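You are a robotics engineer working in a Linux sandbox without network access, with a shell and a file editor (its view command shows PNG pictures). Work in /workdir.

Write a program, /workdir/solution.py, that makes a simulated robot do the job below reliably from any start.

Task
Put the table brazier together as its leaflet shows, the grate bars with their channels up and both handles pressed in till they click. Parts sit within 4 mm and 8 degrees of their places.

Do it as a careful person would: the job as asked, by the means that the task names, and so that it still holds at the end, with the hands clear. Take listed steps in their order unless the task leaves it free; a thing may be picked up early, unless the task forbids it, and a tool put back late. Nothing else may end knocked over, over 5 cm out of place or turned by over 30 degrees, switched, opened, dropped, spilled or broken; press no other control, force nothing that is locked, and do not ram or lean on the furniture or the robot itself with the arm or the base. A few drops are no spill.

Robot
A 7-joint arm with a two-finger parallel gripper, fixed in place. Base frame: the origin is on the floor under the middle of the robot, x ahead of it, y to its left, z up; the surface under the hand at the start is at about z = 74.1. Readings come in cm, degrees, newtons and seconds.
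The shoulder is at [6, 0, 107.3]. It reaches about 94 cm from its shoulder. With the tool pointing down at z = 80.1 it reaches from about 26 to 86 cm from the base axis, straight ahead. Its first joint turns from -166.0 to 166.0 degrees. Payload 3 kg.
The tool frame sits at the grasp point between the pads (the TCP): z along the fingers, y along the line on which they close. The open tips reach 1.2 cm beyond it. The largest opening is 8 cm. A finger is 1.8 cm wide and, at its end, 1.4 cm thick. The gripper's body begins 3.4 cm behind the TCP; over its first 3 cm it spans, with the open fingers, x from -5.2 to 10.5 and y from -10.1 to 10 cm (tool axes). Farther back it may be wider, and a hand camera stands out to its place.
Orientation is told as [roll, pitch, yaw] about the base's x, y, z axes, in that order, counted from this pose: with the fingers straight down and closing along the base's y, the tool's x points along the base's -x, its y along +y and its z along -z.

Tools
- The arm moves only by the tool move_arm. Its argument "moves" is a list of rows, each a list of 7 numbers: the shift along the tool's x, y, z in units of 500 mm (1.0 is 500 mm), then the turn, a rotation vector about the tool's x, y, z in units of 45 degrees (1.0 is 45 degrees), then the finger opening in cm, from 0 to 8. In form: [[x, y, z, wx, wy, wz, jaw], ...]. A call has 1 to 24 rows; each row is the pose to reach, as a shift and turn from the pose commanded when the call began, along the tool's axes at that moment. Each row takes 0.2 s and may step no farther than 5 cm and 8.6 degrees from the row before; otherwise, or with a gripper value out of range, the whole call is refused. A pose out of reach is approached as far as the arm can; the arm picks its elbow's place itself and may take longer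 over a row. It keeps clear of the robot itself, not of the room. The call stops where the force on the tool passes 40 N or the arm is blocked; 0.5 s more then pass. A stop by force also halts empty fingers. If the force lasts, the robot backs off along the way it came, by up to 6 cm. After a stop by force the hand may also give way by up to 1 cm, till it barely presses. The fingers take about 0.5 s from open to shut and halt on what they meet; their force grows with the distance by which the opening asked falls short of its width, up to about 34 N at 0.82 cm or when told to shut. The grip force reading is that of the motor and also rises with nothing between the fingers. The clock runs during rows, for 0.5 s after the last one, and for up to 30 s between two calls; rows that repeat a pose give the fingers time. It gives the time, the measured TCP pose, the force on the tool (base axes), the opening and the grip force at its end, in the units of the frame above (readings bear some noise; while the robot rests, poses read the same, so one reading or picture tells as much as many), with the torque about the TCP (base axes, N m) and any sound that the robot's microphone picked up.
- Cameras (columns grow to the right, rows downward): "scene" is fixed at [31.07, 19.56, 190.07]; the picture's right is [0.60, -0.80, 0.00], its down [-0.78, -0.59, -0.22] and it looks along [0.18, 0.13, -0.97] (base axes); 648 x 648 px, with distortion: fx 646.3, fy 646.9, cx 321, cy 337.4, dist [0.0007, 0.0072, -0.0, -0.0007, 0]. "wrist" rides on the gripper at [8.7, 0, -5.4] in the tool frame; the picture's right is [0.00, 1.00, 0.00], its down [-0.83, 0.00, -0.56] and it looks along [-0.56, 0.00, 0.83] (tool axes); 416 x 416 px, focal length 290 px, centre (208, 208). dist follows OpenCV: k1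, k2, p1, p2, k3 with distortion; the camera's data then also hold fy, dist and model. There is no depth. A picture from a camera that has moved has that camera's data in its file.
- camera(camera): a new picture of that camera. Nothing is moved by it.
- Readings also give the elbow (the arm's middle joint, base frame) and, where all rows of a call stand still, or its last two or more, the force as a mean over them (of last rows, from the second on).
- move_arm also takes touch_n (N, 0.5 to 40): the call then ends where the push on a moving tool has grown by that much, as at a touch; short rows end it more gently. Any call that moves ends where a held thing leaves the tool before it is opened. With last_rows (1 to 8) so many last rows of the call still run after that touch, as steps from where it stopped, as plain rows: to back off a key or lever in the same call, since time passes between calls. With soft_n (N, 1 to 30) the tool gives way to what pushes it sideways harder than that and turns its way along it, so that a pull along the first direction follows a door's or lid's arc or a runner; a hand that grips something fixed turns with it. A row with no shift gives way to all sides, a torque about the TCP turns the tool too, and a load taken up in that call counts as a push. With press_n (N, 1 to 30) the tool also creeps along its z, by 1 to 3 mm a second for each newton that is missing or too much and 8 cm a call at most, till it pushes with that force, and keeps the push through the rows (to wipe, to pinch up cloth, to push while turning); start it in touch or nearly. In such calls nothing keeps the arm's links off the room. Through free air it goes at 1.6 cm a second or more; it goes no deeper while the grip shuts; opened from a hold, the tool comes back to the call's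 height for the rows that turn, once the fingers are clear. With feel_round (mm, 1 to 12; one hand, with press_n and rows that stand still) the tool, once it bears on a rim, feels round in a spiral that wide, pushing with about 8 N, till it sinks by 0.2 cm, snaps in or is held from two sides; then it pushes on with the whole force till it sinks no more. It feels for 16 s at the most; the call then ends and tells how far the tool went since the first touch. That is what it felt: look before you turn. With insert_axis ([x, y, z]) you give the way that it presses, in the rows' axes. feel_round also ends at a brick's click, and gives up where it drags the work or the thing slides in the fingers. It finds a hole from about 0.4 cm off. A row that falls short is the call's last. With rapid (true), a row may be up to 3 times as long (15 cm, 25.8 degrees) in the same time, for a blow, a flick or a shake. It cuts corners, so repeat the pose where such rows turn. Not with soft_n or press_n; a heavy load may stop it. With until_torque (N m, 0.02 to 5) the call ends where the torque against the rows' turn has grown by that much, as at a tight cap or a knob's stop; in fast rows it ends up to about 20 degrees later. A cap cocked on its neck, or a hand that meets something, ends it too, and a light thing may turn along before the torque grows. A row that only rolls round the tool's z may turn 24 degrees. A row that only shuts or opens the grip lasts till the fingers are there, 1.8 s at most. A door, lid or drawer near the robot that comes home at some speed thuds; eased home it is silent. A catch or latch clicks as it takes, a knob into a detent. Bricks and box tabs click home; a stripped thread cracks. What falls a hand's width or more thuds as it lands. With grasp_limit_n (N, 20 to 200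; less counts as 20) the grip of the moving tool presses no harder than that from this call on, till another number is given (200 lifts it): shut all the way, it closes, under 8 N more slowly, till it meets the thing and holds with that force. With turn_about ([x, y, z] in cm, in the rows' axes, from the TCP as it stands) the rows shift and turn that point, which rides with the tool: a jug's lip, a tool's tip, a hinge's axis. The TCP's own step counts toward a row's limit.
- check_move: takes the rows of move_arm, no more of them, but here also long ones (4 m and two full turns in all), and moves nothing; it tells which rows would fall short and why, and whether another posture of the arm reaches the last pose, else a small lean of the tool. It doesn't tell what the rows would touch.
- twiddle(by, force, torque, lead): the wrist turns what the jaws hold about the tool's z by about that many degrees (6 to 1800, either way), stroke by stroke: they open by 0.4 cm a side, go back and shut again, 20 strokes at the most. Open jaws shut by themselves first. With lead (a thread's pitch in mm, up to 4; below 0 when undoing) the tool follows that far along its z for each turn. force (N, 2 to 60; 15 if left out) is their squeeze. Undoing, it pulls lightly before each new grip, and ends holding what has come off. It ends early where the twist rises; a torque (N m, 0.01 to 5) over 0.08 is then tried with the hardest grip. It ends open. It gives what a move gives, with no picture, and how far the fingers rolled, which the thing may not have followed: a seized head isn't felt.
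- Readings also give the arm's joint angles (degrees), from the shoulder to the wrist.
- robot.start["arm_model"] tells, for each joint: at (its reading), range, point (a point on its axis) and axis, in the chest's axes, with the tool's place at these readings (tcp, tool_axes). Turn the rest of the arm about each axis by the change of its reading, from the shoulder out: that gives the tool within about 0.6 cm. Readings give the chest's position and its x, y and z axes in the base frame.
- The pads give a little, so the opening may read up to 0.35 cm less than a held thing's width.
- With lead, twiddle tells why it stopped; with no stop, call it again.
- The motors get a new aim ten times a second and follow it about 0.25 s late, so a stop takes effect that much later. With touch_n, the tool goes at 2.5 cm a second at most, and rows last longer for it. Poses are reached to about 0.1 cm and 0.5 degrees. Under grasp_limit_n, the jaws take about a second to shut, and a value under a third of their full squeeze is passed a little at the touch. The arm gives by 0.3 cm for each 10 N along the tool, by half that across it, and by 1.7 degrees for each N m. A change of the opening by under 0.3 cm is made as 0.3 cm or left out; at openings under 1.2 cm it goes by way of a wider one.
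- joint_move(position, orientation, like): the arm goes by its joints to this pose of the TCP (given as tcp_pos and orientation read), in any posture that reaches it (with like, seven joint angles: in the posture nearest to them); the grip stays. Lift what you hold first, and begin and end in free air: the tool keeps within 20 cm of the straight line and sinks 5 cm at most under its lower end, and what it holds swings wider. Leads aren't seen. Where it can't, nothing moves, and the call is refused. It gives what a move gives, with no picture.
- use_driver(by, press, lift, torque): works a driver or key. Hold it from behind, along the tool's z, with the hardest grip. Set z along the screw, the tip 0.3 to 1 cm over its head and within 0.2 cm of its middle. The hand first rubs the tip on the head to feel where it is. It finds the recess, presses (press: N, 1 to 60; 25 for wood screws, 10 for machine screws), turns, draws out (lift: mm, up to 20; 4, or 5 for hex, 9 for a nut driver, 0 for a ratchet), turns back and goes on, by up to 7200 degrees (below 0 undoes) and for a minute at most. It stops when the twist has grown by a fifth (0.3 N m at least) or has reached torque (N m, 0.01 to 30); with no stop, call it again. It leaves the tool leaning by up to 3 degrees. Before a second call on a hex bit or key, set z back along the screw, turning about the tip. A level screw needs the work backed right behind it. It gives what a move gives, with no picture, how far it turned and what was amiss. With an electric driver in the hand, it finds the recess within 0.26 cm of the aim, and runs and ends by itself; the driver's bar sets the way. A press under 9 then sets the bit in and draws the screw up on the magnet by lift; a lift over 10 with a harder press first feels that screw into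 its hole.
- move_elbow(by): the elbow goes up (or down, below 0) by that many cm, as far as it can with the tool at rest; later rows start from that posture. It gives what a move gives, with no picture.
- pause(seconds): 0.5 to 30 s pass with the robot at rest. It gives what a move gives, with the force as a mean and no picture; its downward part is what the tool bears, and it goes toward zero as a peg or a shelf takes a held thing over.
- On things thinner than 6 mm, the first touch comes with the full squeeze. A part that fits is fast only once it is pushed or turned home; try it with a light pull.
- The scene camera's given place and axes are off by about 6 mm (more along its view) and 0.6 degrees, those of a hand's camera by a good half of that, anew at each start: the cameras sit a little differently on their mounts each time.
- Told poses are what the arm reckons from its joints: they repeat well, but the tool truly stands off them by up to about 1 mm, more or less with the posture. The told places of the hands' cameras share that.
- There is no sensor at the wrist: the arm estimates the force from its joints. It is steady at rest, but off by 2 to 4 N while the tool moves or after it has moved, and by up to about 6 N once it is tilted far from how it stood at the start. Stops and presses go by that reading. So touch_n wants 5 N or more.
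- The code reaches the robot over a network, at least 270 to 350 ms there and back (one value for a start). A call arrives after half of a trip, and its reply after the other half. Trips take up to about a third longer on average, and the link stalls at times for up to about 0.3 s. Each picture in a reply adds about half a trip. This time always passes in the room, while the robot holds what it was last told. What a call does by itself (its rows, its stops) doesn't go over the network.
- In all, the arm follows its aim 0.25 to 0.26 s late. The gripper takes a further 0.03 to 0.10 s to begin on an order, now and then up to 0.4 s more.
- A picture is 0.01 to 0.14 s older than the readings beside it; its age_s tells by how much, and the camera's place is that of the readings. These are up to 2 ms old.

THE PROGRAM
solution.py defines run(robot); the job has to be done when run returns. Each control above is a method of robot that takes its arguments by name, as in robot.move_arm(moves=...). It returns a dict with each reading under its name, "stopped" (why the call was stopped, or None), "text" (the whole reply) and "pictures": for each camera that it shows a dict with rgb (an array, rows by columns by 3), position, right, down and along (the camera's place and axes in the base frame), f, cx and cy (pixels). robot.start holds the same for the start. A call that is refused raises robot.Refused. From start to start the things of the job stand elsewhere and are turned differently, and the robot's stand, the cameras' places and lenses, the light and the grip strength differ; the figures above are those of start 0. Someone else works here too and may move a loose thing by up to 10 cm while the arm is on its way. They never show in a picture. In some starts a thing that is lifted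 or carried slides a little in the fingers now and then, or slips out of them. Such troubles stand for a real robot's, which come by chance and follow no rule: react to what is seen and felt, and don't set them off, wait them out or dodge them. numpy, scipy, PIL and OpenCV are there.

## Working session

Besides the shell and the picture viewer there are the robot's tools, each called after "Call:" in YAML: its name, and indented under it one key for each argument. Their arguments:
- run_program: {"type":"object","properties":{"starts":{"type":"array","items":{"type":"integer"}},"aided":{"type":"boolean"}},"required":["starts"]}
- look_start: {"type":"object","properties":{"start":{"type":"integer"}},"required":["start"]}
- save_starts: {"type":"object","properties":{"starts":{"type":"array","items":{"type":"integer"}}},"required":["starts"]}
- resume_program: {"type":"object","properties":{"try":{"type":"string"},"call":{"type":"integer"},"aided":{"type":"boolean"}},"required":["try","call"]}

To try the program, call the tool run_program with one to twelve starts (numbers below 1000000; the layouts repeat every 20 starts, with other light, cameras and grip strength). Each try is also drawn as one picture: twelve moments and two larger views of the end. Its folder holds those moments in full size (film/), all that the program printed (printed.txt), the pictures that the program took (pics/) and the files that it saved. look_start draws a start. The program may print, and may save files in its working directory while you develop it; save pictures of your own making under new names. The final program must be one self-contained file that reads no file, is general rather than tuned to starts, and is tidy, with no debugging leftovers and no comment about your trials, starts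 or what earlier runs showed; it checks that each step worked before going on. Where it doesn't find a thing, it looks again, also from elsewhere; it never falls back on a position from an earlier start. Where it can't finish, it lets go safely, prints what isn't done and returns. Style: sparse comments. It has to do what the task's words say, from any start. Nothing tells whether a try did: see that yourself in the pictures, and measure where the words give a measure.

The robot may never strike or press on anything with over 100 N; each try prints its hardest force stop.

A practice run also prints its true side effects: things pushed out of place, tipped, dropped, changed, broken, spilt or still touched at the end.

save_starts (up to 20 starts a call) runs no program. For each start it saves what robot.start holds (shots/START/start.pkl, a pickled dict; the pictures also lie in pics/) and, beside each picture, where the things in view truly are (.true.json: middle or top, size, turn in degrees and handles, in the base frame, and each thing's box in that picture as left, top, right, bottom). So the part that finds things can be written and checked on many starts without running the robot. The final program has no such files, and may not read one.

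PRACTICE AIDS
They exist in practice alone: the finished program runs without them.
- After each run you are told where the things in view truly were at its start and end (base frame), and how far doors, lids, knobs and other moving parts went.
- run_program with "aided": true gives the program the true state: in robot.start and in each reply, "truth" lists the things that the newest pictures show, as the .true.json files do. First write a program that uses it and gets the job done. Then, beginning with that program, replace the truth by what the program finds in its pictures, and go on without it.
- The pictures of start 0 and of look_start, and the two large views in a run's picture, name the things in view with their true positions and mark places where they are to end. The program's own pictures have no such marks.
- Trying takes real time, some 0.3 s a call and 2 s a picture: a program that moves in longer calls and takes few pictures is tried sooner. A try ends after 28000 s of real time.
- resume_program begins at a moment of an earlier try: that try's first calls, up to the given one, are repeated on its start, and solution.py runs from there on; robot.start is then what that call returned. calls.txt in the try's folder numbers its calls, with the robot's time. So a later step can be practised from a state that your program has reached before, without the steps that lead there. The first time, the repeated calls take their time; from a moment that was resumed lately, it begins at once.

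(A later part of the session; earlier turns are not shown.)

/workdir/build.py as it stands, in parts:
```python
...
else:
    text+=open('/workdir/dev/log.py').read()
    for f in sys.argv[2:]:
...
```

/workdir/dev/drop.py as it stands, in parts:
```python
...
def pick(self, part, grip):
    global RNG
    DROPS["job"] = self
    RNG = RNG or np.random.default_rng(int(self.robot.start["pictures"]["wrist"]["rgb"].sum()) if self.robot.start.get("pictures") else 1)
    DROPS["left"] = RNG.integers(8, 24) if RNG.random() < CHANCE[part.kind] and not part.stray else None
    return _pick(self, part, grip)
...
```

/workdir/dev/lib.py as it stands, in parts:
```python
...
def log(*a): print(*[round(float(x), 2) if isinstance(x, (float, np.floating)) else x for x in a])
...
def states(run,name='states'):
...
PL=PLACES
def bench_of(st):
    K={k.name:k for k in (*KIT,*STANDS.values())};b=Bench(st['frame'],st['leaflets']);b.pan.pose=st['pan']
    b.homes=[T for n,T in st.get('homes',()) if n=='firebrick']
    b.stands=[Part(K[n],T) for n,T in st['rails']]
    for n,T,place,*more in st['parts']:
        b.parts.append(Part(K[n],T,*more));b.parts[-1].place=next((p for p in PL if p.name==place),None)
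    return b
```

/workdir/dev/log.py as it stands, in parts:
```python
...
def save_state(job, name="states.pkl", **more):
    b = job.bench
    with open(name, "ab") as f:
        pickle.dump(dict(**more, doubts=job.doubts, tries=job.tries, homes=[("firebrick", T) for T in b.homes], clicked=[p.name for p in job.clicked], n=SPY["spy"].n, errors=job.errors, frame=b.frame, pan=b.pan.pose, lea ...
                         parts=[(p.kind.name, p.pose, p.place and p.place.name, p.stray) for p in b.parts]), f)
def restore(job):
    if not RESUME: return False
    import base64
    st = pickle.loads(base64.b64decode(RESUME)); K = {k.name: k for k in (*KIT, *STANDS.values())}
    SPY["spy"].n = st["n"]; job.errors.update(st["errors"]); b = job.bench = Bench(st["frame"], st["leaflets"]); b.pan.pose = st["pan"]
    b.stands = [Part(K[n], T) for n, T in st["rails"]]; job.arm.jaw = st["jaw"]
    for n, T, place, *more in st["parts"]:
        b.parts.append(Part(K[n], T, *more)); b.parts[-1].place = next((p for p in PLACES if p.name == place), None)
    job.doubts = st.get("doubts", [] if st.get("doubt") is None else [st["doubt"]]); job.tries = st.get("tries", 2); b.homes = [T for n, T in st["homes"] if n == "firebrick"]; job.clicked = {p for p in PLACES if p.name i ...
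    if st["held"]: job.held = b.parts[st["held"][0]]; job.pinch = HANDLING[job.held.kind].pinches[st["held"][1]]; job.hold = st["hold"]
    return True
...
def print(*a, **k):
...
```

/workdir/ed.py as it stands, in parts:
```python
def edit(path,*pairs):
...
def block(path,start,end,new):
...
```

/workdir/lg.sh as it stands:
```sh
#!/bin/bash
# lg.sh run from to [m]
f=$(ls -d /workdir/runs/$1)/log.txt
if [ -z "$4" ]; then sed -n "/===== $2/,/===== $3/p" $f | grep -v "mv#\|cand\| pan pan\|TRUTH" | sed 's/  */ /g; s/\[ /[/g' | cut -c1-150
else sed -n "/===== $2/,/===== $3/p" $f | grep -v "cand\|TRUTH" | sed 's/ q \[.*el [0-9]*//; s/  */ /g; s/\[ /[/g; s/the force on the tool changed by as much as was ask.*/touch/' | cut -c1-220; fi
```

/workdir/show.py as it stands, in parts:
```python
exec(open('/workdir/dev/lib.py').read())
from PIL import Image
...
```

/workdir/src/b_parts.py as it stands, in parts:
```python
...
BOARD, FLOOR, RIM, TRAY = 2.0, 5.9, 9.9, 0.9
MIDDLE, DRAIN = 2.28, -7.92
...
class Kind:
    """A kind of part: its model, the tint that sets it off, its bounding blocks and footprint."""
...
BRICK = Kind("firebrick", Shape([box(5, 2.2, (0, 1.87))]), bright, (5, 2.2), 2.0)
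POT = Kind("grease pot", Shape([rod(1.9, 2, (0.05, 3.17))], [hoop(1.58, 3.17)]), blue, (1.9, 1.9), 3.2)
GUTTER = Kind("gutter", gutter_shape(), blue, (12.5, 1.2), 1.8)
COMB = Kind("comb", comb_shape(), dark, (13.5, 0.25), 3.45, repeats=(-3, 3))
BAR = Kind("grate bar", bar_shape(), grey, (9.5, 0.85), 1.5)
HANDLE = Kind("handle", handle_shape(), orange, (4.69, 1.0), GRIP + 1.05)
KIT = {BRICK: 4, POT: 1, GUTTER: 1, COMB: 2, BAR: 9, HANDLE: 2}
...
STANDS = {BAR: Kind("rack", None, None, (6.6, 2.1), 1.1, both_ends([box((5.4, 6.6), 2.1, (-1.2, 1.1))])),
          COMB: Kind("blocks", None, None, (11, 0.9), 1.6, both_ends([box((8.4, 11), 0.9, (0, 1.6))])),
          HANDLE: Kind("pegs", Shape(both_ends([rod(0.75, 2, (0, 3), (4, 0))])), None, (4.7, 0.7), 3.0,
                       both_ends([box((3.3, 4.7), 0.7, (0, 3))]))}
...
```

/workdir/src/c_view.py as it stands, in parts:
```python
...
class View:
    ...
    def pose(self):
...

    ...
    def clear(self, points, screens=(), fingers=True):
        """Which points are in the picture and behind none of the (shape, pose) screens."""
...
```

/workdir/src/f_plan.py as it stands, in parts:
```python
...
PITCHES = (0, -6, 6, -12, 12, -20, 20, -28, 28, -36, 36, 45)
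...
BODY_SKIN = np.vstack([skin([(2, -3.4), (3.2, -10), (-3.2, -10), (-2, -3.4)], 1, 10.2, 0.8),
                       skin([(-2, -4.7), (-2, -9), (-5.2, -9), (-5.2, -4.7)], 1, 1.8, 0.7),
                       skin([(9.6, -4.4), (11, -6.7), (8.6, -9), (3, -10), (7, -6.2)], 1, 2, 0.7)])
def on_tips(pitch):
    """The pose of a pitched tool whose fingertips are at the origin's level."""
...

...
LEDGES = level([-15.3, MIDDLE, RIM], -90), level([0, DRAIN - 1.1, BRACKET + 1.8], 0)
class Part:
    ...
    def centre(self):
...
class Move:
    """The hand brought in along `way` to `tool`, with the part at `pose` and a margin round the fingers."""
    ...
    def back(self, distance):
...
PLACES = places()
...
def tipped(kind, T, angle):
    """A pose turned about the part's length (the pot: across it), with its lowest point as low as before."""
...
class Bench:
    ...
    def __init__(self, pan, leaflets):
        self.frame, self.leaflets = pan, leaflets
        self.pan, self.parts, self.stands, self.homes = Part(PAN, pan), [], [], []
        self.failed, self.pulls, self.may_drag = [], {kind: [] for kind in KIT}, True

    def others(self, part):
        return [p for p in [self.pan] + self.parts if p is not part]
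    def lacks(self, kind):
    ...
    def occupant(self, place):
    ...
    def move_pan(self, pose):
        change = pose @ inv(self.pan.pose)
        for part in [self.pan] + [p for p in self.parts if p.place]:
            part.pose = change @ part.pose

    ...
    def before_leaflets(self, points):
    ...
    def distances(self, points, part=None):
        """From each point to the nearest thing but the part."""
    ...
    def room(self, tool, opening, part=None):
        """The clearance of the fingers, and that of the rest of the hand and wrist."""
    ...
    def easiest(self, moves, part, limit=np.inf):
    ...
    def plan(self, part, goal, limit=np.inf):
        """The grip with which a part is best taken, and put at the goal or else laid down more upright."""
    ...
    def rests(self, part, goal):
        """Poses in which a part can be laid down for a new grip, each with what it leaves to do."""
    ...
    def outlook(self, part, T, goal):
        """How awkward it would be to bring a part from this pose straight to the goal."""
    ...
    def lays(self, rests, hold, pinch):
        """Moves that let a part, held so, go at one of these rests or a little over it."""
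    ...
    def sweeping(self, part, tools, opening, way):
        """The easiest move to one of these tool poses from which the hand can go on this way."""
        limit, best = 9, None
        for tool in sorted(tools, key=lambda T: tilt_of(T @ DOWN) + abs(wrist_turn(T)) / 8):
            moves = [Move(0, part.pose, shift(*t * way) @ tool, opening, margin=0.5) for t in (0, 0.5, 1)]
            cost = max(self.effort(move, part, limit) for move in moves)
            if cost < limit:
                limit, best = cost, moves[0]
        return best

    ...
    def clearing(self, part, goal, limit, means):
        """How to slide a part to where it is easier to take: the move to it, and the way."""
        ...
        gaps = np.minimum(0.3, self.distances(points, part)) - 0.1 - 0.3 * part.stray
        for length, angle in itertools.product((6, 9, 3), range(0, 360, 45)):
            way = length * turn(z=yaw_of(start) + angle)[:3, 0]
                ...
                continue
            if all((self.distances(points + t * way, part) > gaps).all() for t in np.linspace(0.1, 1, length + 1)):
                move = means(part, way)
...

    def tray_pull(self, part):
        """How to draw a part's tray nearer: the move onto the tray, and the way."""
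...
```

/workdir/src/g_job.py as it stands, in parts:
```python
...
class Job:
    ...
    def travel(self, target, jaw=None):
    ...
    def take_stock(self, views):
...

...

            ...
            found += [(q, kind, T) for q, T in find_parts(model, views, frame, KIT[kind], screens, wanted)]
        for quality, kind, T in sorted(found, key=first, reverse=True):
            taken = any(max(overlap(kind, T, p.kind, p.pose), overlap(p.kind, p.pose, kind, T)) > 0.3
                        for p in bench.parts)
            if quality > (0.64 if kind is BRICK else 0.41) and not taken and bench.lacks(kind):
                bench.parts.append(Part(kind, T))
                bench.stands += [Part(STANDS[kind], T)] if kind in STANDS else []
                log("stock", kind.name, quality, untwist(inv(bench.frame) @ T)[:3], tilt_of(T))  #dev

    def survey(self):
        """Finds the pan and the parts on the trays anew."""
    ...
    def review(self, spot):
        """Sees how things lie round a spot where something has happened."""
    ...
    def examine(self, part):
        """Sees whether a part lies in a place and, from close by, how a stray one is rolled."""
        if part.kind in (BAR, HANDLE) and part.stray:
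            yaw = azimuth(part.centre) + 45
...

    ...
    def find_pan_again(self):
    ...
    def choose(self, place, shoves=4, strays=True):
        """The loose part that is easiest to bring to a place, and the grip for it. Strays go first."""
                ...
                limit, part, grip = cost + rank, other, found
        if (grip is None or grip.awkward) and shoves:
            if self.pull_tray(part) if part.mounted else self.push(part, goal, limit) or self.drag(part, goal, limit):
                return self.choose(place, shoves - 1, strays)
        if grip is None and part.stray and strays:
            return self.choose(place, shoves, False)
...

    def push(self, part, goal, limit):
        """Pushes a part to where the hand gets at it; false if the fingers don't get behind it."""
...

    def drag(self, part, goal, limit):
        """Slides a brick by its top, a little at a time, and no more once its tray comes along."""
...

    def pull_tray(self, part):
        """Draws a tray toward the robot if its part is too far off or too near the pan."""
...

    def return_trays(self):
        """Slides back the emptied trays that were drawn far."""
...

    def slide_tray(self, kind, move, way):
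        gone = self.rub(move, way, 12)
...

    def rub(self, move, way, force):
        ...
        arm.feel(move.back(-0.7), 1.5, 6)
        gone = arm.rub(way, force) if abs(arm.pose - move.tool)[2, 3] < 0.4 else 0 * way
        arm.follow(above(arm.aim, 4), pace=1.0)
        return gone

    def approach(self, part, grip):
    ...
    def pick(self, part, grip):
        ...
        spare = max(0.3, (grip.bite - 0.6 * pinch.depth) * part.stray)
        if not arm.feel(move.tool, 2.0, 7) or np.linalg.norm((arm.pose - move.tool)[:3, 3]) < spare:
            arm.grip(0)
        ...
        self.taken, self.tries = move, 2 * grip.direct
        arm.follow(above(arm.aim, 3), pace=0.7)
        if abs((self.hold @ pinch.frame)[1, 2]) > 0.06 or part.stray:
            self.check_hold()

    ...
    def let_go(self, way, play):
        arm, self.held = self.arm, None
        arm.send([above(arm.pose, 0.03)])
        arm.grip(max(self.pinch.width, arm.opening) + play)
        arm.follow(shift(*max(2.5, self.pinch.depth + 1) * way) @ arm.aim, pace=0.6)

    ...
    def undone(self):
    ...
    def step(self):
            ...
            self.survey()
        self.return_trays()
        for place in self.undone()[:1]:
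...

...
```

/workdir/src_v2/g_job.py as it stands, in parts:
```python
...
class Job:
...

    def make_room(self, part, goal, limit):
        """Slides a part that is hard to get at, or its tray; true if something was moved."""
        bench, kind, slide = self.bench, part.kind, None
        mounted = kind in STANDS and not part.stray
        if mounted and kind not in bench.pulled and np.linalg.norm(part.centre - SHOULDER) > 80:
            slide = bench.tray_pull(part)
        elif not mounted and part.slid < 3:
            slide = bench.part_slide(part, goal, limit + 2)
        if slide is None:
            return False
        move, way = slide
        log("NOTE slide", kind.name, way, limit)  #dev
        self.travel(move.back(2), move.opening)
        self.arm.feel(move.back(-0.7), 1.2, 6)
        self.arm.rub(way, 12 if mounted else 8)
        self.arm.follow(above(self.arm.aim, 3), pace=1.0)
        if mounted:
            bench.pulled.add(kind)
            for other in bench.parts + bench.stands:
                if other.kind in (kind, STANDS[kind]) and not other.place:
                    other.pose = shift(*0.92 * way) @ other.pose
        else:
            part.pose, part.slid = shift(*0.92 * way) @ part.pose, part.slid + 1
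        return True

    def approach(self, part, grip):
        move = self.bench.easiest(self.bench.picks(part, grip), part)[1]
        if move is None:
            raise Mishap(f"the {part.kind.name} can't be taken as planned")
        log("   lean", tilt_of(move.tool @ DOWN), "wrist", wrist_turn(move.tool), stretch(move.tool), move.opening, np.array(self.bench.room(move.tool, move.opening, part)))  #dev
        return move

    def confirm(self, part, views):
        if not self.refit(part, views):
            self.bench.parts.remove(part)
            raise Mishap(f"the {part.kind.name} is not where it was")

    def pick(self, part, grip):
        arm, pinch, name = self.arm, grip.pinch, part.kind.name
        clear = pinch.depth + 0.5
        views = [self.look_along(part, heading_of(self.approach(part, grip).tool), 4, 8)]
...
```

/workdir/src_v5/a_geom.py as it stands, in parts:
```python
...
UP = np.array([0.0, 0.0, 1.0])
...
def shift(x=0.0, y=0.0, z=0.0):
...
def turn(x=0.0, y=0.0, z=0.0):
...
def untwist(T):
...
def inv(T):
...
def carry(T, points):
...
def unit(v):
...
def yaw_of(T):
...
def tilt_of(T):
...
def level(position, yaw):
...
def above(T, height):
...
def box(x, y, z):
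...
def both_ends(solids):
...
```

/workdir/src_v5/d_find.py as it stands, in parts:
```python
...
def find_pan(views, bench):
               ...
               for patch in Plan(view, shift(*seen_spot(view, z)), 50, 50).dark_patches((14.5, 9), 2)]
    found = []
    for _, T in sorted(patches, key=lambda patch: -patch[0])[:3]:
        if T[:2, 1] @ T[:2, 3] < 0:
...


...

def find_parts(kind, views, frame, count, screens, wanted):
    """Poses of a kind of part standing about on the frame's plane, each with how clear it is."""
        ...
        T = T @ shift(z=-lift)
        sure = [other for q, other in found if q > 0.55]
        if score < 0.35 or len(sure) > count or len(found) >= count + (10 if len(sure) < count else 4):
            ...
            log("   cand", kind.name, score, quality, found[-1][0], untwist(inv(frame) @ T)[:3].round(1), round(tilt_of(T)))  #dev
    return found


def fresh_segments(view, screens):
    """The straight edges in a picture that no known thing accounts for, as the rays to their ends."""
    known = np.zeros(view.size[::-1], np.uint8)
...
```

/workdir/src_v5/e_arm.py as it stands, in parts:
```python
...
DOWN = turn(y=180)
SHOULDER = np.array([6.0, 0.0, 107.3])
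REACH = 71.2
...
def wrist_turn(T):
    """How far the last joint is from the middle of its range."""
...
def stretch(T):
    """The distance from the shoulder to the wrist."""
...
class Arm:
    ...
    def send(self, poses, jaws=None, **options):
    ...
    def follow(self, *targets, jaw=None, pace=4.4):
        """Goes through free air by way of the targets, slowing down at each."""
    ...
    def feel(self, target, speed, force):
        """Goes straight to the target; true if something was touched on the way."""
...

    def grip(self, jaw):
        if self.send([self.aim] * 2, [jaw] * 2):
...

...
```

View /workdir/v/a.png

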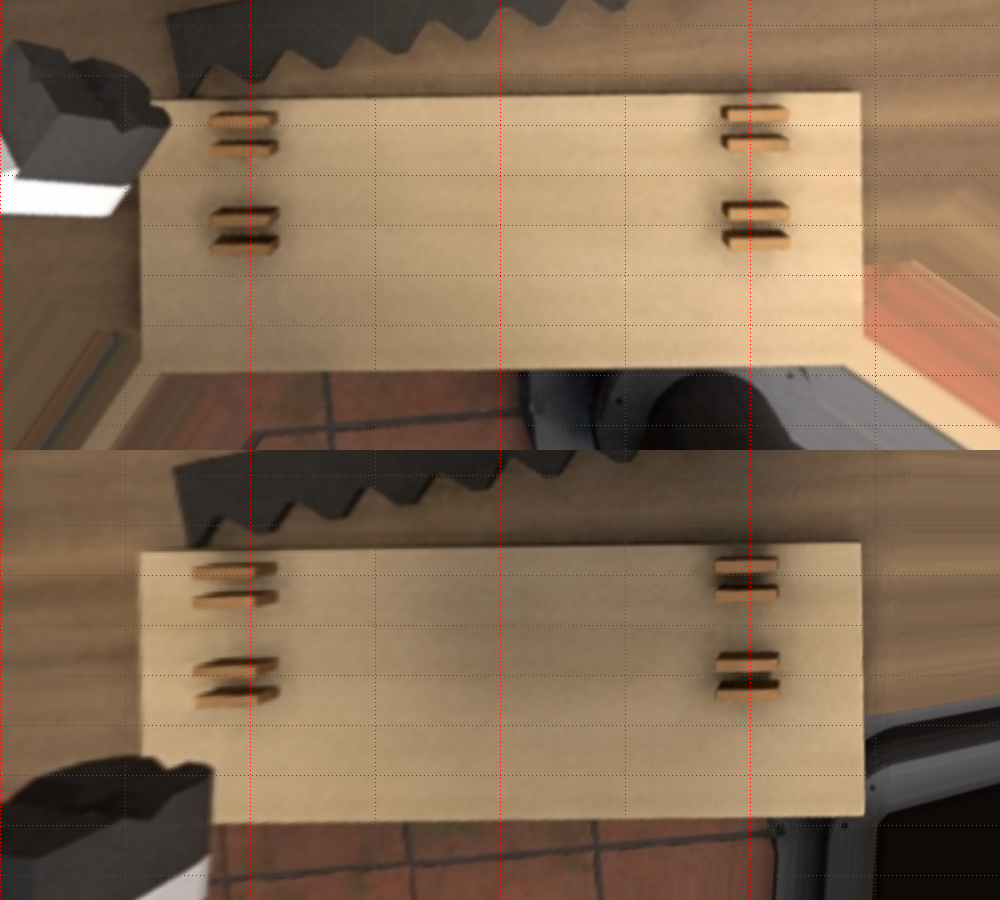

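```bash
cd /workdir && python3 - <<'E'
from ed import *
edit('b_parts.py','''          COMB: Kind("blocks", None, None, (11, 0.9), 1.6, both_ends([box((8.4, 11), 0.9, (0, 1.6))])),
''','''          COMB: Kind("blocks", None, None, (14.5, 1.15), 1.6,
                     [box(14.5, 1.15, (-TRAY, -0.3)), *both_ends([box((8.4, 11), 0.9, (0, 1.6))])]),
''')
edit('d_find.py','def find_parts(kind, views, frame, count, screens, wanted):','def find_parts(kind, views, frame, count, screens, wanted):',
'''    found = []
    for score, T, view in sorted(peaks, key=first, reverse=True):''','''    found, least = [], 0.66 if kind is BRICK else 0.41
    for score, T, view in sorted(peaks, key=first, reverse=True):''','if q > 0.55]','if q > least + 0.12]',
'''  #dev
    return found


def fresh_segments''','''  #dev
    return [(quality, T) for quality, T in found if quality > least]


def fresh_segments''')
edit('g_job.py','if quality > (0.64 if kind is BRICK else 0.41) and not taken and bench.lacks(kind):','if not taken and bench.lacks(kind):',
'for quality, kind, T in sorted(found, key=first, reverse=True):','for _, kind, T in sorted(found, key=first, reverse=True):',
'log("stock", kind.name, quality,','log("stock", kind.name, _,')
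block('f_plan.py','    def tray_pull(self, part):',None,'''    def tray_pull(self, kind):
        """How to draw a tray nearer, that of the combs clear of the pan: the move onto it, and the way."""
        stands = [s for s in self.stands if s.kind is STANDS[kind] and (kind is COMB or any(map(s.is_at, self.parts)))]
        if not stands:
            return None
        stand = max(stands, key=lambda s: np.linalg.norm(s.pose[:3, 3] - SHOULDER))
        foot = np.r_[stand.pose[:2, 3], self.frame[2, 3] + TRAY + 0.1]
        along, across = stand.pose[:3, :2].T[::1 if kind is HANDLE else -1] * [1, 1, 0]
        along = along * np.sign(along @ (SHOULDER - foot))
        across = across * np.sign(across @ (foot - self.pan.centre)) * (kind is HANDLE)
        length = carry(inv(self.pan.pose), foot)[1] + 20.4 if kind is COMB else 4.2
        for distance in (4, 1.9, 5.5) if kind is COMB else (14, 17, 10, 7):
            tools = [level(foot + distance * along + 5 * across, yaw_of(stand.pose) + yaw) @ on_tips(pitch)
                     for yaw in range(0, 360, 15) for pitch in (0, 12, -12, 24, -24, 36)]
            if 0.5 < length < 8 and (move := self.sweeping(None, tools, 0.5, 0 * along)):
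                return move, length * along
        return None

    def pan_push(self, distance):
        """How to slide the pan backward or forward from its inside: the move there, and the fingers' way."""
        pan, side = self.pan.pose, np.sign(distance)
        comb = self.occupant([place for place in PLACES if place.kind is COMB][int(side < 0)])
        way = (distance + 0.8 * side) * pan[:3, 1]
        tools = [pan @ level([0, MIDDLE + side * (3.95 if comb else 5.3), RIM - 1.1], yaw) @ on_tips(pitch)
                 for yaw in (90, -90) for pitch in PITCHES]
        ends = [shift(*way) @ T for T in tools]
        move = self.sweeping(None, [T for T, end in zip(tools, ends) if stretch(end) < REACH - 1
                                    and self.before_leaflets(carry(end, BODY_SKIN)).min() > 0.8], 4.0, 0 * way)
        return move and (move, way)

    def in_front(self, part):
        """Whether a part has fallen between the pan and the front of the combs' tray."""
        x, y, z = carry(inv(self.pan.pose), part.centre)
        return part.stray and abs(x) < 20 and -21 < y + self.set_back < -5 and z < FLOOR

    def way_out(self, part, move):
        """How far a part has to be drawn from under something before it is lifted."""
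        def clearance(way, heights):
            return self.distances(np.vstack([part.points + way + height * UP for height in heights]), part).min()

        if clearance(0, (3.5, 5, 6.5)) < -0.2:
            for length, angle in itertools.product((1.5, 3, 4.5), (0, 180, 90, 270)):
                way = length * turn(z=yaw_of(part.pose) + angle)[:3, 0]
                hand = self.room(shift(*way + 0.5 * UP) @ move.tool, move.opening, part)
                if min(clearance(way, (0.5, 2, 3.5, 5, 6.5)), *hand) > 0.2:
                    return way
        return np.zeros(3)
''')
edit('f_plan.py','moves = [Move(0, part.pose, shift(*t * way) @ tool','moves = [Move(0, None, shift(*t * way) @ tool',
'''{kind: [] for kind in KIT}, True
''','''{kind: [] for kind in KIT}, True
        self.set_back = 0.0  # how far the pan has been pushed back for the moment
''',
'''        for part in [self.pan] + [p for p in self.parts if p.place]:''',
'''        for part in [self.pan] + [p for p in self.parts if p.place or p.centre[2] > self.frame[2, 3] + FLOOR]:''',
'itertools.product((6, 9, 3), range(0, 360, 45))','itertools.product((6, 9, 3, 4.5, 1.5), range(0, 360, 45))',
'np.linspace(0.1, 1, length + 1)','np.linspace(0.1, 1, 10)')
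block('g_job.py','    def push(self, part, goal, limit):','    def drag(','''    def make_room(self, part, goal, limit):
        if part.mounted:
            return (part.kind is COMB or np.linalg.norm(part.centre - SHOULDER) > 80) and self.pull_tray(part.kind)
        return self.widen_gap(part) or self.push(part, goal, limit) or self.drag(part, goal, limit)

    def widen_gap(self, part):
        """Moves the combs' tray and the pan apart if a part has fallen between them."""
        bench = self.bench
        space = bench.before_leaflets(bench.pan.points).min() - 1
        widened = bench.in_front(part) and not bench.set_back and (
            self.pull_tray(COMB) or space > 1 and self.slide_pan(min(space, 6.5)))
        if widened:
            self.review(part.centre)
        return widened

    def slide_pan(self, distance):
        bench, shove = self.bench, self.bench.pan_push(distance)
        if shove:
            log("NOTE slide pan", distance, tilt_of(shove[0].tool @ DOWN))  #dev
            start = bench.pan.pose
            short = self.sweep(*shove, force=30) - shove[1]
            bench.move_pan(shift(*short) @ start @ shift(y=distance))
            self.find_pan_again()
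            log("NOTE pan went", untwist(inv(start) @ bench.pan.pose))  #dev
            bench.set_back += (inv(start) @ bench.pan.pose)[1, 3]
            bench.set_back *= bench.set_back > 1
            self.reviewed = None
        return bool(shove)

    def push(self, part, goal, limit):
        """Pushes a part to where the hand gets at it; false if the fingers don't get behind it."""
        shove = self.bench.clearing(part, goal, limit, self.bench.pushing)
        if shove:
            move, way = shove
            log("NOTE push", part.kind.name, way, limit, tilt_of(move.tool @ DOWN))  #dev
            gone = self.sweep(move, way + 0.4 * unit(way), force=10)
            part.pose = shift(*gone - 0.4 * unit(gone)) @ part.pose
            self.review(part.centre)
        return bool(shove)

    def sweep(self, move, way, force):
        """Lowers the fingers behind something and pushes it along; gives the way that they went."""
        arm, gone = self.arm, np.zeros(3)
        self.travel(move.back(4), move.opening)
        if not arm.feel(move.tool, 2.0, 6) or abs(arm.pose - move.tool)[2, 3] < 0.2:
            arm.feel(shift(*way) @ arm.aim, 2.5, force)
            gone = (arm.pose - move.tool)[:3, 3] * [1, 1, 0]
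            arm.follow(shift(*-0.4 * unit(way)) @ arm.aim)
        arm.follow(above(arm.aim, 4), pace=1.0)
        return gone

''')
block('g_job.py','    def pull_tray(self, part):','    def slide_tray(','''    def pull_tray(self, kind):
        pulls = self.bench.pulls[kind]
        shove = len(pulls) < 1 + (kind is BAR) and self.bench.tray_pull(kind)
        if shove:
            log("NOTE pull", kind.name, shove[1], tilt_of(shove[0].tool @ DOWN))  #dev
            pulls.append((shove[0], self.slide_tray(kind, *shove)))
            self.survey()
        return bool(shove)

    def tidy(self):
        """Slides the pan back once the gap is empty, and the emptied trays that were drawn far."""
        bench = self.bench
        if bench.set_back and not any(map(bench.in_front, bench.parts)):
            self.slide_pan(-bench.set_back)
        for kind, pulls in bench.pulls.items():
            way = sum(gone for _, gone in pulls)
            if np.linalg.norm(way) > 4.4 and not any(place.kind is kind for place in self.undone()):
                move, gone = pulls[-1]
                move.tool = shift(*gone) @ move.tool
                pulls.clear()
                self.slide_tray(kind, move, unit(way) - way)

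''')
edit('g_job.py','self.return_trays()','self.tidy()',
'''        if (grip is None or grip.awkward) and shoves:
            if self.pull_tray(part) if part.mounted else self.push(part, goal, limit) or self.drag(part, goal, limit):
                return self.choose(place, shoves - 1, strays)
''','''        if (grip is None or grip.awkward) and shoves and self.make_room(part, goal, limit):
            return self.choose(place, shoves - 1, strays)
''',
'''else 0 * way
        arm.follow(above(arm.aim, 4), pace=1.0)
''','''else 0 * way
        with contextlib.suppress(Upset):
            arm.follow(above(arm.aim, 4), pace=1.0)
''',
'''        arm.follow(above(arm.aim, 3), pace=0.7)
''','''        aside = self.bench.way_out(part, move)
        if aside.any():
            log("NOTE way out", aside)  #dev
            arm.follow(above(arm.aim, 0.5), shift(*aside) @ above(arm.aim, 0.5), pace=0.7)
        arm.follow(above(arm.aim, 3), pace=0.7)
''',
'if part.kind in (BAR, HANDLE) and part.stray:','if part.kind in (COMB, BAR, HANDLE) and part.stray:',
'''        if not arm.feel(move.tool, 2.0, 7) or np.linalg.norm''','''        deepest = move.back(-0.3 * (pinch.depth < 0.6))
        if not arm.feel(deepest, 2.0, 7) or np.linalg.norm''')
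edit('/workdir/dev/log.py','pickle.dump(dict(**more, doubts','pickle.dump(dict(**more, set_back=b.set_back, pulls={k.name: [(m.tool, g) for m, g in v] for k, v in b.pulls.items()}, doubts',
'''    if st["held"]: job.held''','''    b.set_back = st.get("set_back", 0.0)
    for n, v in st.get("pulls", {}).items(): b.pulls[K[n]] = [(Move(0, None, T, 0.5), g) for T, g in v]
    if st["held"]: job.held''')
edit('/workdir/dev/lib.py',"    b.stands=[Part","    b.set_back=st.get('set_back',0.)\n    b.stands=[Part")
E
cat > t46.py <<'E'
exec(open('dev/lib.py').read())
st=[s for s in states('037_start81') if s['n']==262][-1];b=bench_of(st)
c=next(p for p in b.parts if p.stray);P=inv(b.pan.pose)
print(b.in_front(c),b.tray_pull(COMB),b.before_leaflets(b.pan.points).min())
m,w=b.pan_push(6.5);print(untwist(m.tool@DOWN),w,stretch(shift(*w)@m.tool))
b.move_pan(b.pan.pose@shift(y=6.5));m,w=b.pan_push(-6.5);print(untwist(m.tool@DOWN),w)
for roll in(0,-7.2,7.2):
    c0=c.pose;c.pose=c0@shift(*COMB.middle)@turn(x=roll)@shift(*-COMB.middle);t=time.time()
    goal=b.pan.pose@PL[7].pose;r=b.plan(c,goal);print(tilt_of(c.pose),r[0],time.time()-t)
    if r[1]:
        g=r[1];m=b.easiest(b.lays(b.rests(c,goal),g.hold,g.pinch),c)[1];print(g.awkward,untwist(inv(b.pan.pose)@m.pose),m.cost)
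    c.pose=c0
print([(round(a,1),carry(inv(b.pan.pose),T[:3,3]).round().tolist()) for a,T in b.rests(c,goal)[-4:]])
for run in sorted(glob.glob('runs/03[67]*')):
    st=next(s for s in states(run[5:]) if sum(p[2] is not None for p in s['parts'])==6);b=bench_of(st)
    r=b.pan_push(min(6.5,b.before_leaflets(b.pan.points).min()-1));c=next(p for p in b.parts if p.kind is COMB)
    print(run[9:],r and (round(tilt_of(r[0].tool@DOWN)),round(wrist_turn(r[0].tool))),[round(b.outlook(c,tipped(COMB,b.pan.pose@l,90),b.pan.pose@PL[6].pose)) for l in LEDGES],end='; ')
E
export OMP_NUM_THREADS=1; python3 t46.py
```

```text
True None 7.884864842691818
[ 79.9   14.6   83.98  -0.43 -12.    -4.04] [ 7.28 -0.52  0.  ] 69.77588691805775
[77.16 14.8  83.93 -0.   -0.   -4.06] [-7.28  0.52 -0.  ]
97.26626679900819 16.89092543888867 1.846226692199707
False [   0.     -7.28   10.35    0.   -127.28  127.28] 7.30002798870238
104.46625428210974 inf 1.2945277690887451
90.0662789190654 15.35741116989507 2.440100908279419
False [   0.     -7.28   10.35    0.   -127.28  127.28] 7.30002798870238
[(20.0, [-14.0, 2.0, 10.0]), (20.0, [-14.0, 2.0, 10.0]), (np.float64(6.3), [0.0, -7.0, 10.0]), (np.float64(6.3), [0.0, -7.0, 10.0])]
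start80 (0, -42) [31, 36]; start82 (0, -54) [32, 27]; start84 (0, -52) [31, 32]; start85 (0, -48) [32, 27]; start87 (0, -53) [31, 27]; start88 (6, -61) [36, 32]; start90 (0, -50) [31, 27]; start93 (0, -49) [31, 27]; start81 (20, -63) [40, 27]; start83 (12, -49) [32, 28]; start86 (12, -65) [40, 35]; start89 (0, -46) [31, 27]; start94 (20, -63) [40, 34]; start95 (0, -50) [31, 27]; start97 (0, -47) [31, 27]; start98 (6, -63) [38, 27]; 
```

```bash
cd /workdir && python3 - <<'E'
from ed import *
edit('g_job.py','''        if bench.set_back and not any(map(bench.in_front, bench.parts)):
''','''        if any(map(bench.in_front, bench.parts)):
            return
        if bench.set_back:
''')
E
python3 build.py dev 037_start81:262
```

```text
resume at call 262 placed 7
2210 lines
```

Call:
resume_program:
  try: "037_start81"
  call: 262
  aided: true

```text
start 81: the program ran to its end; ended at 1366 s after 367 calls; force stops 1, the hardest at 40 N; side effects: none; picture: runs/038_start81/film.png
truly, at the start (base frame, cm): brazier pan middle [73.6, 15.0, 78.9], turned -94.0 degrees; grate bar middle [55.8, 51.7, 76.8], turned -14.0 degrees; grate bar middle [59.1, 50.8, 76.8], turned -14.0 degrees; grate bar middle [62.4, 50.0, 76.8], turned -14.0 degrees; grate bar middle [65.7, 49.2, 76.8], turned -14.0 degrees; grate bar middle [69.0, 48.3, 76.8], turned -14.0 degrees; grate bar middle [72.3, 47.5, 76.8], turned -14.0 degrees; grate bar middle [75.6, 46.7, 76.8], turned -14.0 degrees; grate bar middle [78.9, 45.8, 76.8], turned -14.0 degrees; grate bar middle [82.2, 45.0, 76.8], turned -14.0 degrees; grate comb middle [55.6, 17.4, 76.6], turned -93.0 degrees; grate comb middle [59.4, 17.1, 76.6], turned -93.0 degrees; grease gutter middle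 [51.2, 17.6, 75.7], turned -93.0 degrees; small firebrick middle [52.1, -15.3, 75.8], turned -104.0 degrees; small firebrick middle [60.4, -21.6, 75.8], turned -7.0 degrees; small firebrick middle [68.0, -22.5, 75.8], turned -7.0 degrees
truly, at the end (base frame, cm): brazier pan middle [74.1, 15.0, 78.9], turned -94.0 degrees; grate bar middle [74.6, 3.0, 85.2], turned -94.0 degrees; grate bar middle [74.8, 6.0, 85.2], turned -94.0 degrees; grate bar middle [75.0, 8.9, 85.2], turned -94.0 degrees; grate bar middle [75.2, 11.9, 85.2], turned -94.0 degrees; grate bar middle [75.4, 14.9, 85.2], turned -94.0 degrees; grate bar middle [75.6, 17.9, 85.2], turned -94.0 degrees; grate bar middle [75.8, 20.9, 85.2], turned -94.0 degrees; grate bar middle [75.9, 23.9, 85.2], turned -94.0 degrees; grate bar middle [76.0, 27.0, 85.2], turned -94.0 degrees; grate comb middle [82.3, 14.5, 83.8], turned -94.0 degrees; grate comb middle [70.5, 15.3, 83.8], turned -94.0 degrees; grease gutter middle [66.3, 15.4, 82.6], turned -94.0 degrees; small firebrick middle [76.6, 17.9, 80.8], turned -94.0 degrees; small firebrick middle [77.1, 24.1, 80.8], turned -94.0 degrees; small firebrick middle [75.8, 5.5, 80.8], turned -94.0 degrees
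the brazier is assembled
```

```bash
cd /workdir && python3 sm.py '038*' x 1500; ./lg.sh 038_start81 "comb 2" "grate bar 1" m | sed 's/ M \[[^]]*\]//; s/ miss \[[^]]*\]//' | grep -v "jaw 8.0\|recheck" | cut -c1-150 | head -70
```

```text
038_start81 (end handle 2 #629) | [comb 2] #273 slide pan 6.5 12.0; #284 pan went [ 0.01 6.36 0. -0. -0. 0.08]; #298 FORCE 40 N  0.0 3.4 29.8; #301 lay [ 0. -7. 10.] 90 lean 0; #324 found 1.04 [ 0. -9. 10.] 90; #324 slide pan -6.36 0.0; #335 pan went [ 0.05 -5.89 0. -0. 0. -0.01]; [bar 1] #373 slide -0.1,0.0,5; [bar 3] #414 slide -0.1,-0.4,4; [bar 8] #505 pull grate bar [-4.07 1.04 0. ] 12.0; #509 survey; #511 unwind
===== comb 2
NOTE slide pan 6.5 12.0
 mv#274 t616.3 n21 [79.96 14.65 87.89] [-0.1 -11.7 -4. ] F [-0.2 0.4 0.8] jaw 4.0 3.96 0.1 
 mv#275 t619.2 n10 [79.89 14.65 83.96] [-0.1 -12.2 -4. ] F [-0.2 -0.8 1.2] jaw 4.0 3.96 0.0 {'touch_n': 6} 
 mv#276 t623.0 n15 [86.89 14.15 83.85] [-0.1 -11.7 -3.9] F [-11.4 -0.3 1.7] jaw 4.0 3.96 0.0 {'touch_n': 30} 
 mv#277 t624.1 n1 [86.79 14.17 83.98] [0. -12.2 -4. ] F [-0.4 -1.1 1.2] jaw 4.0 3.96 0.1 
 mv#278 t626.3 n6 [86.78 14.15 87.97] [-0.1 -12.2 -4. ] F [-1.1 0.4 -0.4] jaw 4.0 3.96 0.0 
 #284 pan pan moved [0.04 0.17 0. -0. -0. 0.08] support 0.61 err [0.01 -0.06 -0.02] tilt 0.0 0
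NOTE pan went [0.01 6.36 0. -0. -0. 0.08]
NOTE review
 #294 pan pan moved [-0.02 0.03 0. -0. -0. 0.15] support 0.58 err [-0.01 -0.03 -0.02] tilt 0.0 0
plan 17.07 [90. 0.] [-1.5 0.99 -0. ]
 lean 0.1 wrist 31.88 47.64 4.72 [0.49 0.86]
 mv#295 t667.9 n14 [59.02 14.93 77.71] [0. 0.1 92.8] F [-1.2 0. 0. ] jaw 4.72 4.75 0.2 
 mv#296 t669.6 n4 [59.02 14.94 76.19] [0. 0.1 92.8] F [-1.1 -1.2 1. ] jaw 4.72 4.75 0.0 
 mv#297 t671.1 n3 [58.98 14.97 75.19] [0. 0. 92.8] F [-2.4 -0.8 2.4] jaw 4.72 4.75 0.3 {'touch_n': 7} 
 mv#298 t672.2 n2 [58.98 14.95 75.19] [0. 0. 92.5] F [-2.7 -1. 3.6] jaw 0.0 3.4 29.8 stopped in row 1: the force on the tool passed its limit at 40 N 
 mv#299 t673.5 n2 [58.99 14.95 75.19] [0.1 0. 92.5] F [-1.2 -0.3 -1. ] jaw 0.0 3.4 29.9 {'stops so far': '1, the hardest at 40 N'}
 mv#300 t675.8 n7 [59. 14.97 78.19] [0.1 0.1 92.6] F [-1.7 -0.1 -3.4] jaw 0.0 3.4 29.7 {'stops so far': '1, the hardest at 40 N'}
 #301 hold comb moved [0.09 0.13 0.02 0.02 -0.12 -0.1 ] support 0.76 err [0.06 0.09 -0.04] tilt 89.88 90
NOTE lay [0. -7. 10.] 90 lean 0
 mv#302 t680.5 n10 [71.01 13.55 88.32] [-0.3 0. 86.2] F [0. -0.6 -2.8] jaw 0.0 3.4 30.2 {'stops so far': '1, the hardest at 40 N'}
 #303 hold comb moved [0.01 0. -0. 0.01 -0.01 -0.06] support 0.82 err [0.07 0.02 0.03] tilt 90.28 90
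 mv#304 t683.6 n8 [70.98 13.63 85.29] [-0.3 0.1 86.2] F [-0.7 2.2 -0.9] jaw 0.0 3.4 30.0 {'touch_n': 6} {'stops so far': '1, the hardest at 40 N'}
 mv#305 t684.7 n1 [71. 13.63 85.3 ] [0.2 0.1 86.2] F [-1.8 1.6 -1.8] jaw 0.0 3.4 29.9 {'stops so far': '1, the hardest at 40 N'}
 mv#306 t686.4 n2 [70.93 13.65 85.36] [-0.3 0.1 86.2] F [-1.4 2. 0.2] jaw 4.07 4.1 0.1 {'stops so far': '1, the hardest at 40 N'}
 mv#307 t688.6 n7 [70.94 13.7 87.9 ] [-0.3 0.1 86.3] F [-0.9 0.1 0.9] jaw 4.07 4.1 0.1 {'stops so far': '1, the hardest at 40 N'}
 mv#308 t689.8 n1 [70.93 13.69 87.88] [-0.3 0.1 86.2] F [-0.9 0.2 1. ] jaw 4.07 4.1 0.1 {'stops so far': '1, the hardest at 40 N'}
NOTE review
 #318 pan pan moved [0.03 -0.03 0. -0. -0. 0.01] support 0.54 err [0.03 -0.06 -0.02] tilt 0.0 0
NOTE sign comb 0.82
 #318 stray comb moved [0. 0. 0. -0. 0. -0.] support 1.04 err [-0.04 0.07 -0. ] tilt 87.2 90
roll 90 90 0.84 0.84
 #324 refit comb moved [-0. -0.14 0.02 -3.21 0. 0.13] support 0.84 err [-0.04 0.02 0.01] tilt 90.4 90
NOTE found 1.04 [0. -9. 10.] 90 
NOTE slide pan -6.36 0.0
 mv#325 t736.6 n14 [77.03 14.73 87.97] [0. 0.3 -3.6] F [-0.9 0.3 1.2] jaw 4.0 4.0 0.0 {'stops so far': '1, the hardest at 40 N'}
 mv#326 t739.6 n11 [77.01 14.86 83.91] [0. 0. -3.9] F [0.1 1.4 -0.5] jaw 4.0 4.0 0.1 {'touch_n': 6} {'stops so far': '1, the hardest at 40 N'}
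 mv#327 t743.5 n15 [70.29 15.2 84.09] [0. -0.6 -4. ] F [13.7 -0.4 0.8] jaw 4.0 4.0 0.9 {'touch_n': 30} {'stops so far': '1, the hardest at 40 N'}
 mv#328 t744.6 n1 [70.3 15.29 83.99] [0.1 0. -3.9] F [0.1 -0.5 0.6] jaw 4.0 4.0 0.1 {'stops so far': '1, the hardest at 40 N'}
 mv#329 t746.9 n7 [70.3 15.3 87.91] [0. 0. -3.9] F [0.8 -0.5 0. ] jaw 4.0 4.0 0.1 {'stops so far': '1, the hardest at 40 N'}
 #335 pan pan moved [0.03 0.06 0. -0. 0. -0.01] support 0.62 err [-0.02 0.05 -0.02] tilt 0.0 0
NOTE pan went [0.05 -5.89 0. -0. 0. -0.01]
===== comb 2
plan 13.31 [0. 0.] [1.5 0.25 -0. ]
NOTE review
 #345 pan pan moved [0.01 -0.05 0. -0. -0. -0.06] support 0.57 err [-0.02 0.01 -0.02] tilt 0.0 0
===== comb 2
plan 13.31 [0. 0.] [1.5 0.25 -0. ]
 lean 60.0 wrist -23.12 42.6 2.66 [0.5 2.23]
 mv#346 t797.5 n16 [60.87 17.31 85.84] [-60.1 0.1 86.5] F [-0.4 2. -2.4] jaw 2.66 2.66 0.0 {'stops so far': '1, the hardest at 40 N'}
 mv#347 t799.2 n4 [62.17 17.2 85.09] [-60.1 0.2 86.6] F [0.3 2.8 0.1] jaw 2.66 2.66 0.0 {'stops so far': '1, the hardest at 40 N'}
 mv#348 t801.2 n6 [64.23 17.02 83.89] [-60.1 0.1 86.6] F [0.2 1.2 -0.1] jaw 2.66 2.66 0.0 {'touch_n': 7} {'stops so far': '1, the hardest at 40 N'}
 mv#349 t802.7 n2 [64.32 17.04 84.49] [-61.1 0.1 86.5] F [0.2 0.2 11.4] jaw 0.0 0.95 29.8 {'stops so far': '1, the hardest at 40 N'}
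 mv#350 t805.1 n7 [64.31 17.06 86.88] [-59.9 0. 86.5] F [1.4 1.4 -3.4] jaw 0.0 0.49 30.4 {'stops so far': '1, the hardest at 40 N'}
 #351 hold comb moved [0.07 -0. 0.05 0. 0.36 0.03] support 0.81 err [0. -0. -0.08] tilt 59.86 60
put [0. 0. 0.6 -0. 0. 180. ] [0.54 3.74] 57.84 26.87
 mv#352 t808.7 n10 [70.54 16.5 88.61] [-0.1 -0.6 85.9] F [-1.7 -0.4 -5.4] jaw 0.0 0.49 30.3 {'stops so far': '1, the hardest at 40 N'}
 #353 hold comb moved [-0.01 -0. -0. -0.03 0.08 0.05] support 0.84 err [-0.01 -0.08 -0.03] tilt 0.43 1
 #353 pan pan moved [-0.02 0.01 -0. -0. -0. 0. ] support 0.52 err [-0.04 0.02 -0.02] tilt 0.0 0
 mv#354 t811.7 n4 [70.6 16.55 88.08] [0.4 -0.6 85.9] F [-1.6 -0.6 -3.6] jaw 0.0 0.49 30.1 {'stops so far': '1, the hardest at 40 N'}
 mv#355 t812.8 n1 [70.59 16.57 87.78] [0.4 -0.6 85.9] F [-1.5 0. -4. ] jaw 0.0 0.49 30.4 {'stops so far': '1, the hardest at 40 N'}
 mv#356 t815.9 n11 [70.6 16.54 85.29] [0.1 -0.4 86.3] F [-2.1 -0.7 -2.4] jaw 0.0 0.49 30.2 {'touch_n': 6} {'stops so far': '1, the hardest at 40 N'}
seated -0.29 [-2.1 -0.7 -2.4]
 mv#357 t817.0 n1 [70.6 16.54 85.29] [0.1 -0.5 86.3] F [-1.9 -0.7 -2.5] jaw 0.0 0.49 29.7 {'stops so far': '1, the hardest at 40 N'}
 mv#358 t818.5 n2 [70.61 16.54 85.3 ] [0.1 -0.4 86.3] F [-1.9 -1.1 -0.3] jaw 0.9 0.97 0.1 {'stops so far': '1, the hardest at 40 N'}
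 mv#359 t820.8 n7 [70.58 16.61 88.21] [0.1 -0.5 86.2] F [0.2 2.6 -0.9] jaw 0.9 0.97 0.0 {'stops so far': '1, the hardest at 40 N'}
 #363 pan pan moved [0.02 -0.02 -0. 0. -0. -0.02] support 0.56 err [-0.02 -0. -0.02] tilt 0.0 0
 #363 refit comb moved [0.03 0.02 -0.03 -0.03 -0.18 0.11] support 0.78 err [0.06 0.01 -0.08] tilt 0.18 0
placed comb True [0.03 0.02 -0.03 -0.03 -0.18 0.11]
```

```bash
cd /workdir && python3 - <<'E'
from ed import *
edit('g_job.py','''        deepest = move.back(-0.3 * (pinch.depth < 0.6))
        if not arm.feel(deepest, 2.0, 7) or np.linalg.norm((arm.pose - move.tool)[:3, 3]) < spare:
            arm.grip(0)
''','''        thin = pinch.depth < 0.6
        if not arm.feel(move.back(-0.3 * thin), 2.0, 7) or (arm.pose - move.tool)[:3, 3] @ move.way < spare:
            if thin:
                arm.ease()
            arm.grip(0)
''','''        arm.send([above(arm.pose, 0.03)])
''','''        arm.ease()
''')
edit('e_arm.py','''    def grip(self, jaw):''','''    def ease(self):
        self.send([above(self.pose, 0.03)])

    def grip(self, jaw):''')
E
sed -i 's/RNG.integers(8, 24)/RNG.integers(*ROWS)/; /^CHANCE/d' dev/drop.py
cat > dev/h_comb.py <<'E'
CHANCE = {BRICK: .0, POT: .0, GUTTER: .6, COMB: .7, BAR: .0, HANDLE: .0}
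ROWS = 5, 20
del PLACES[8:]
E
python3 build.py dev dev/drop.py dev/h_comb.py
```

```text
2242 lines
```

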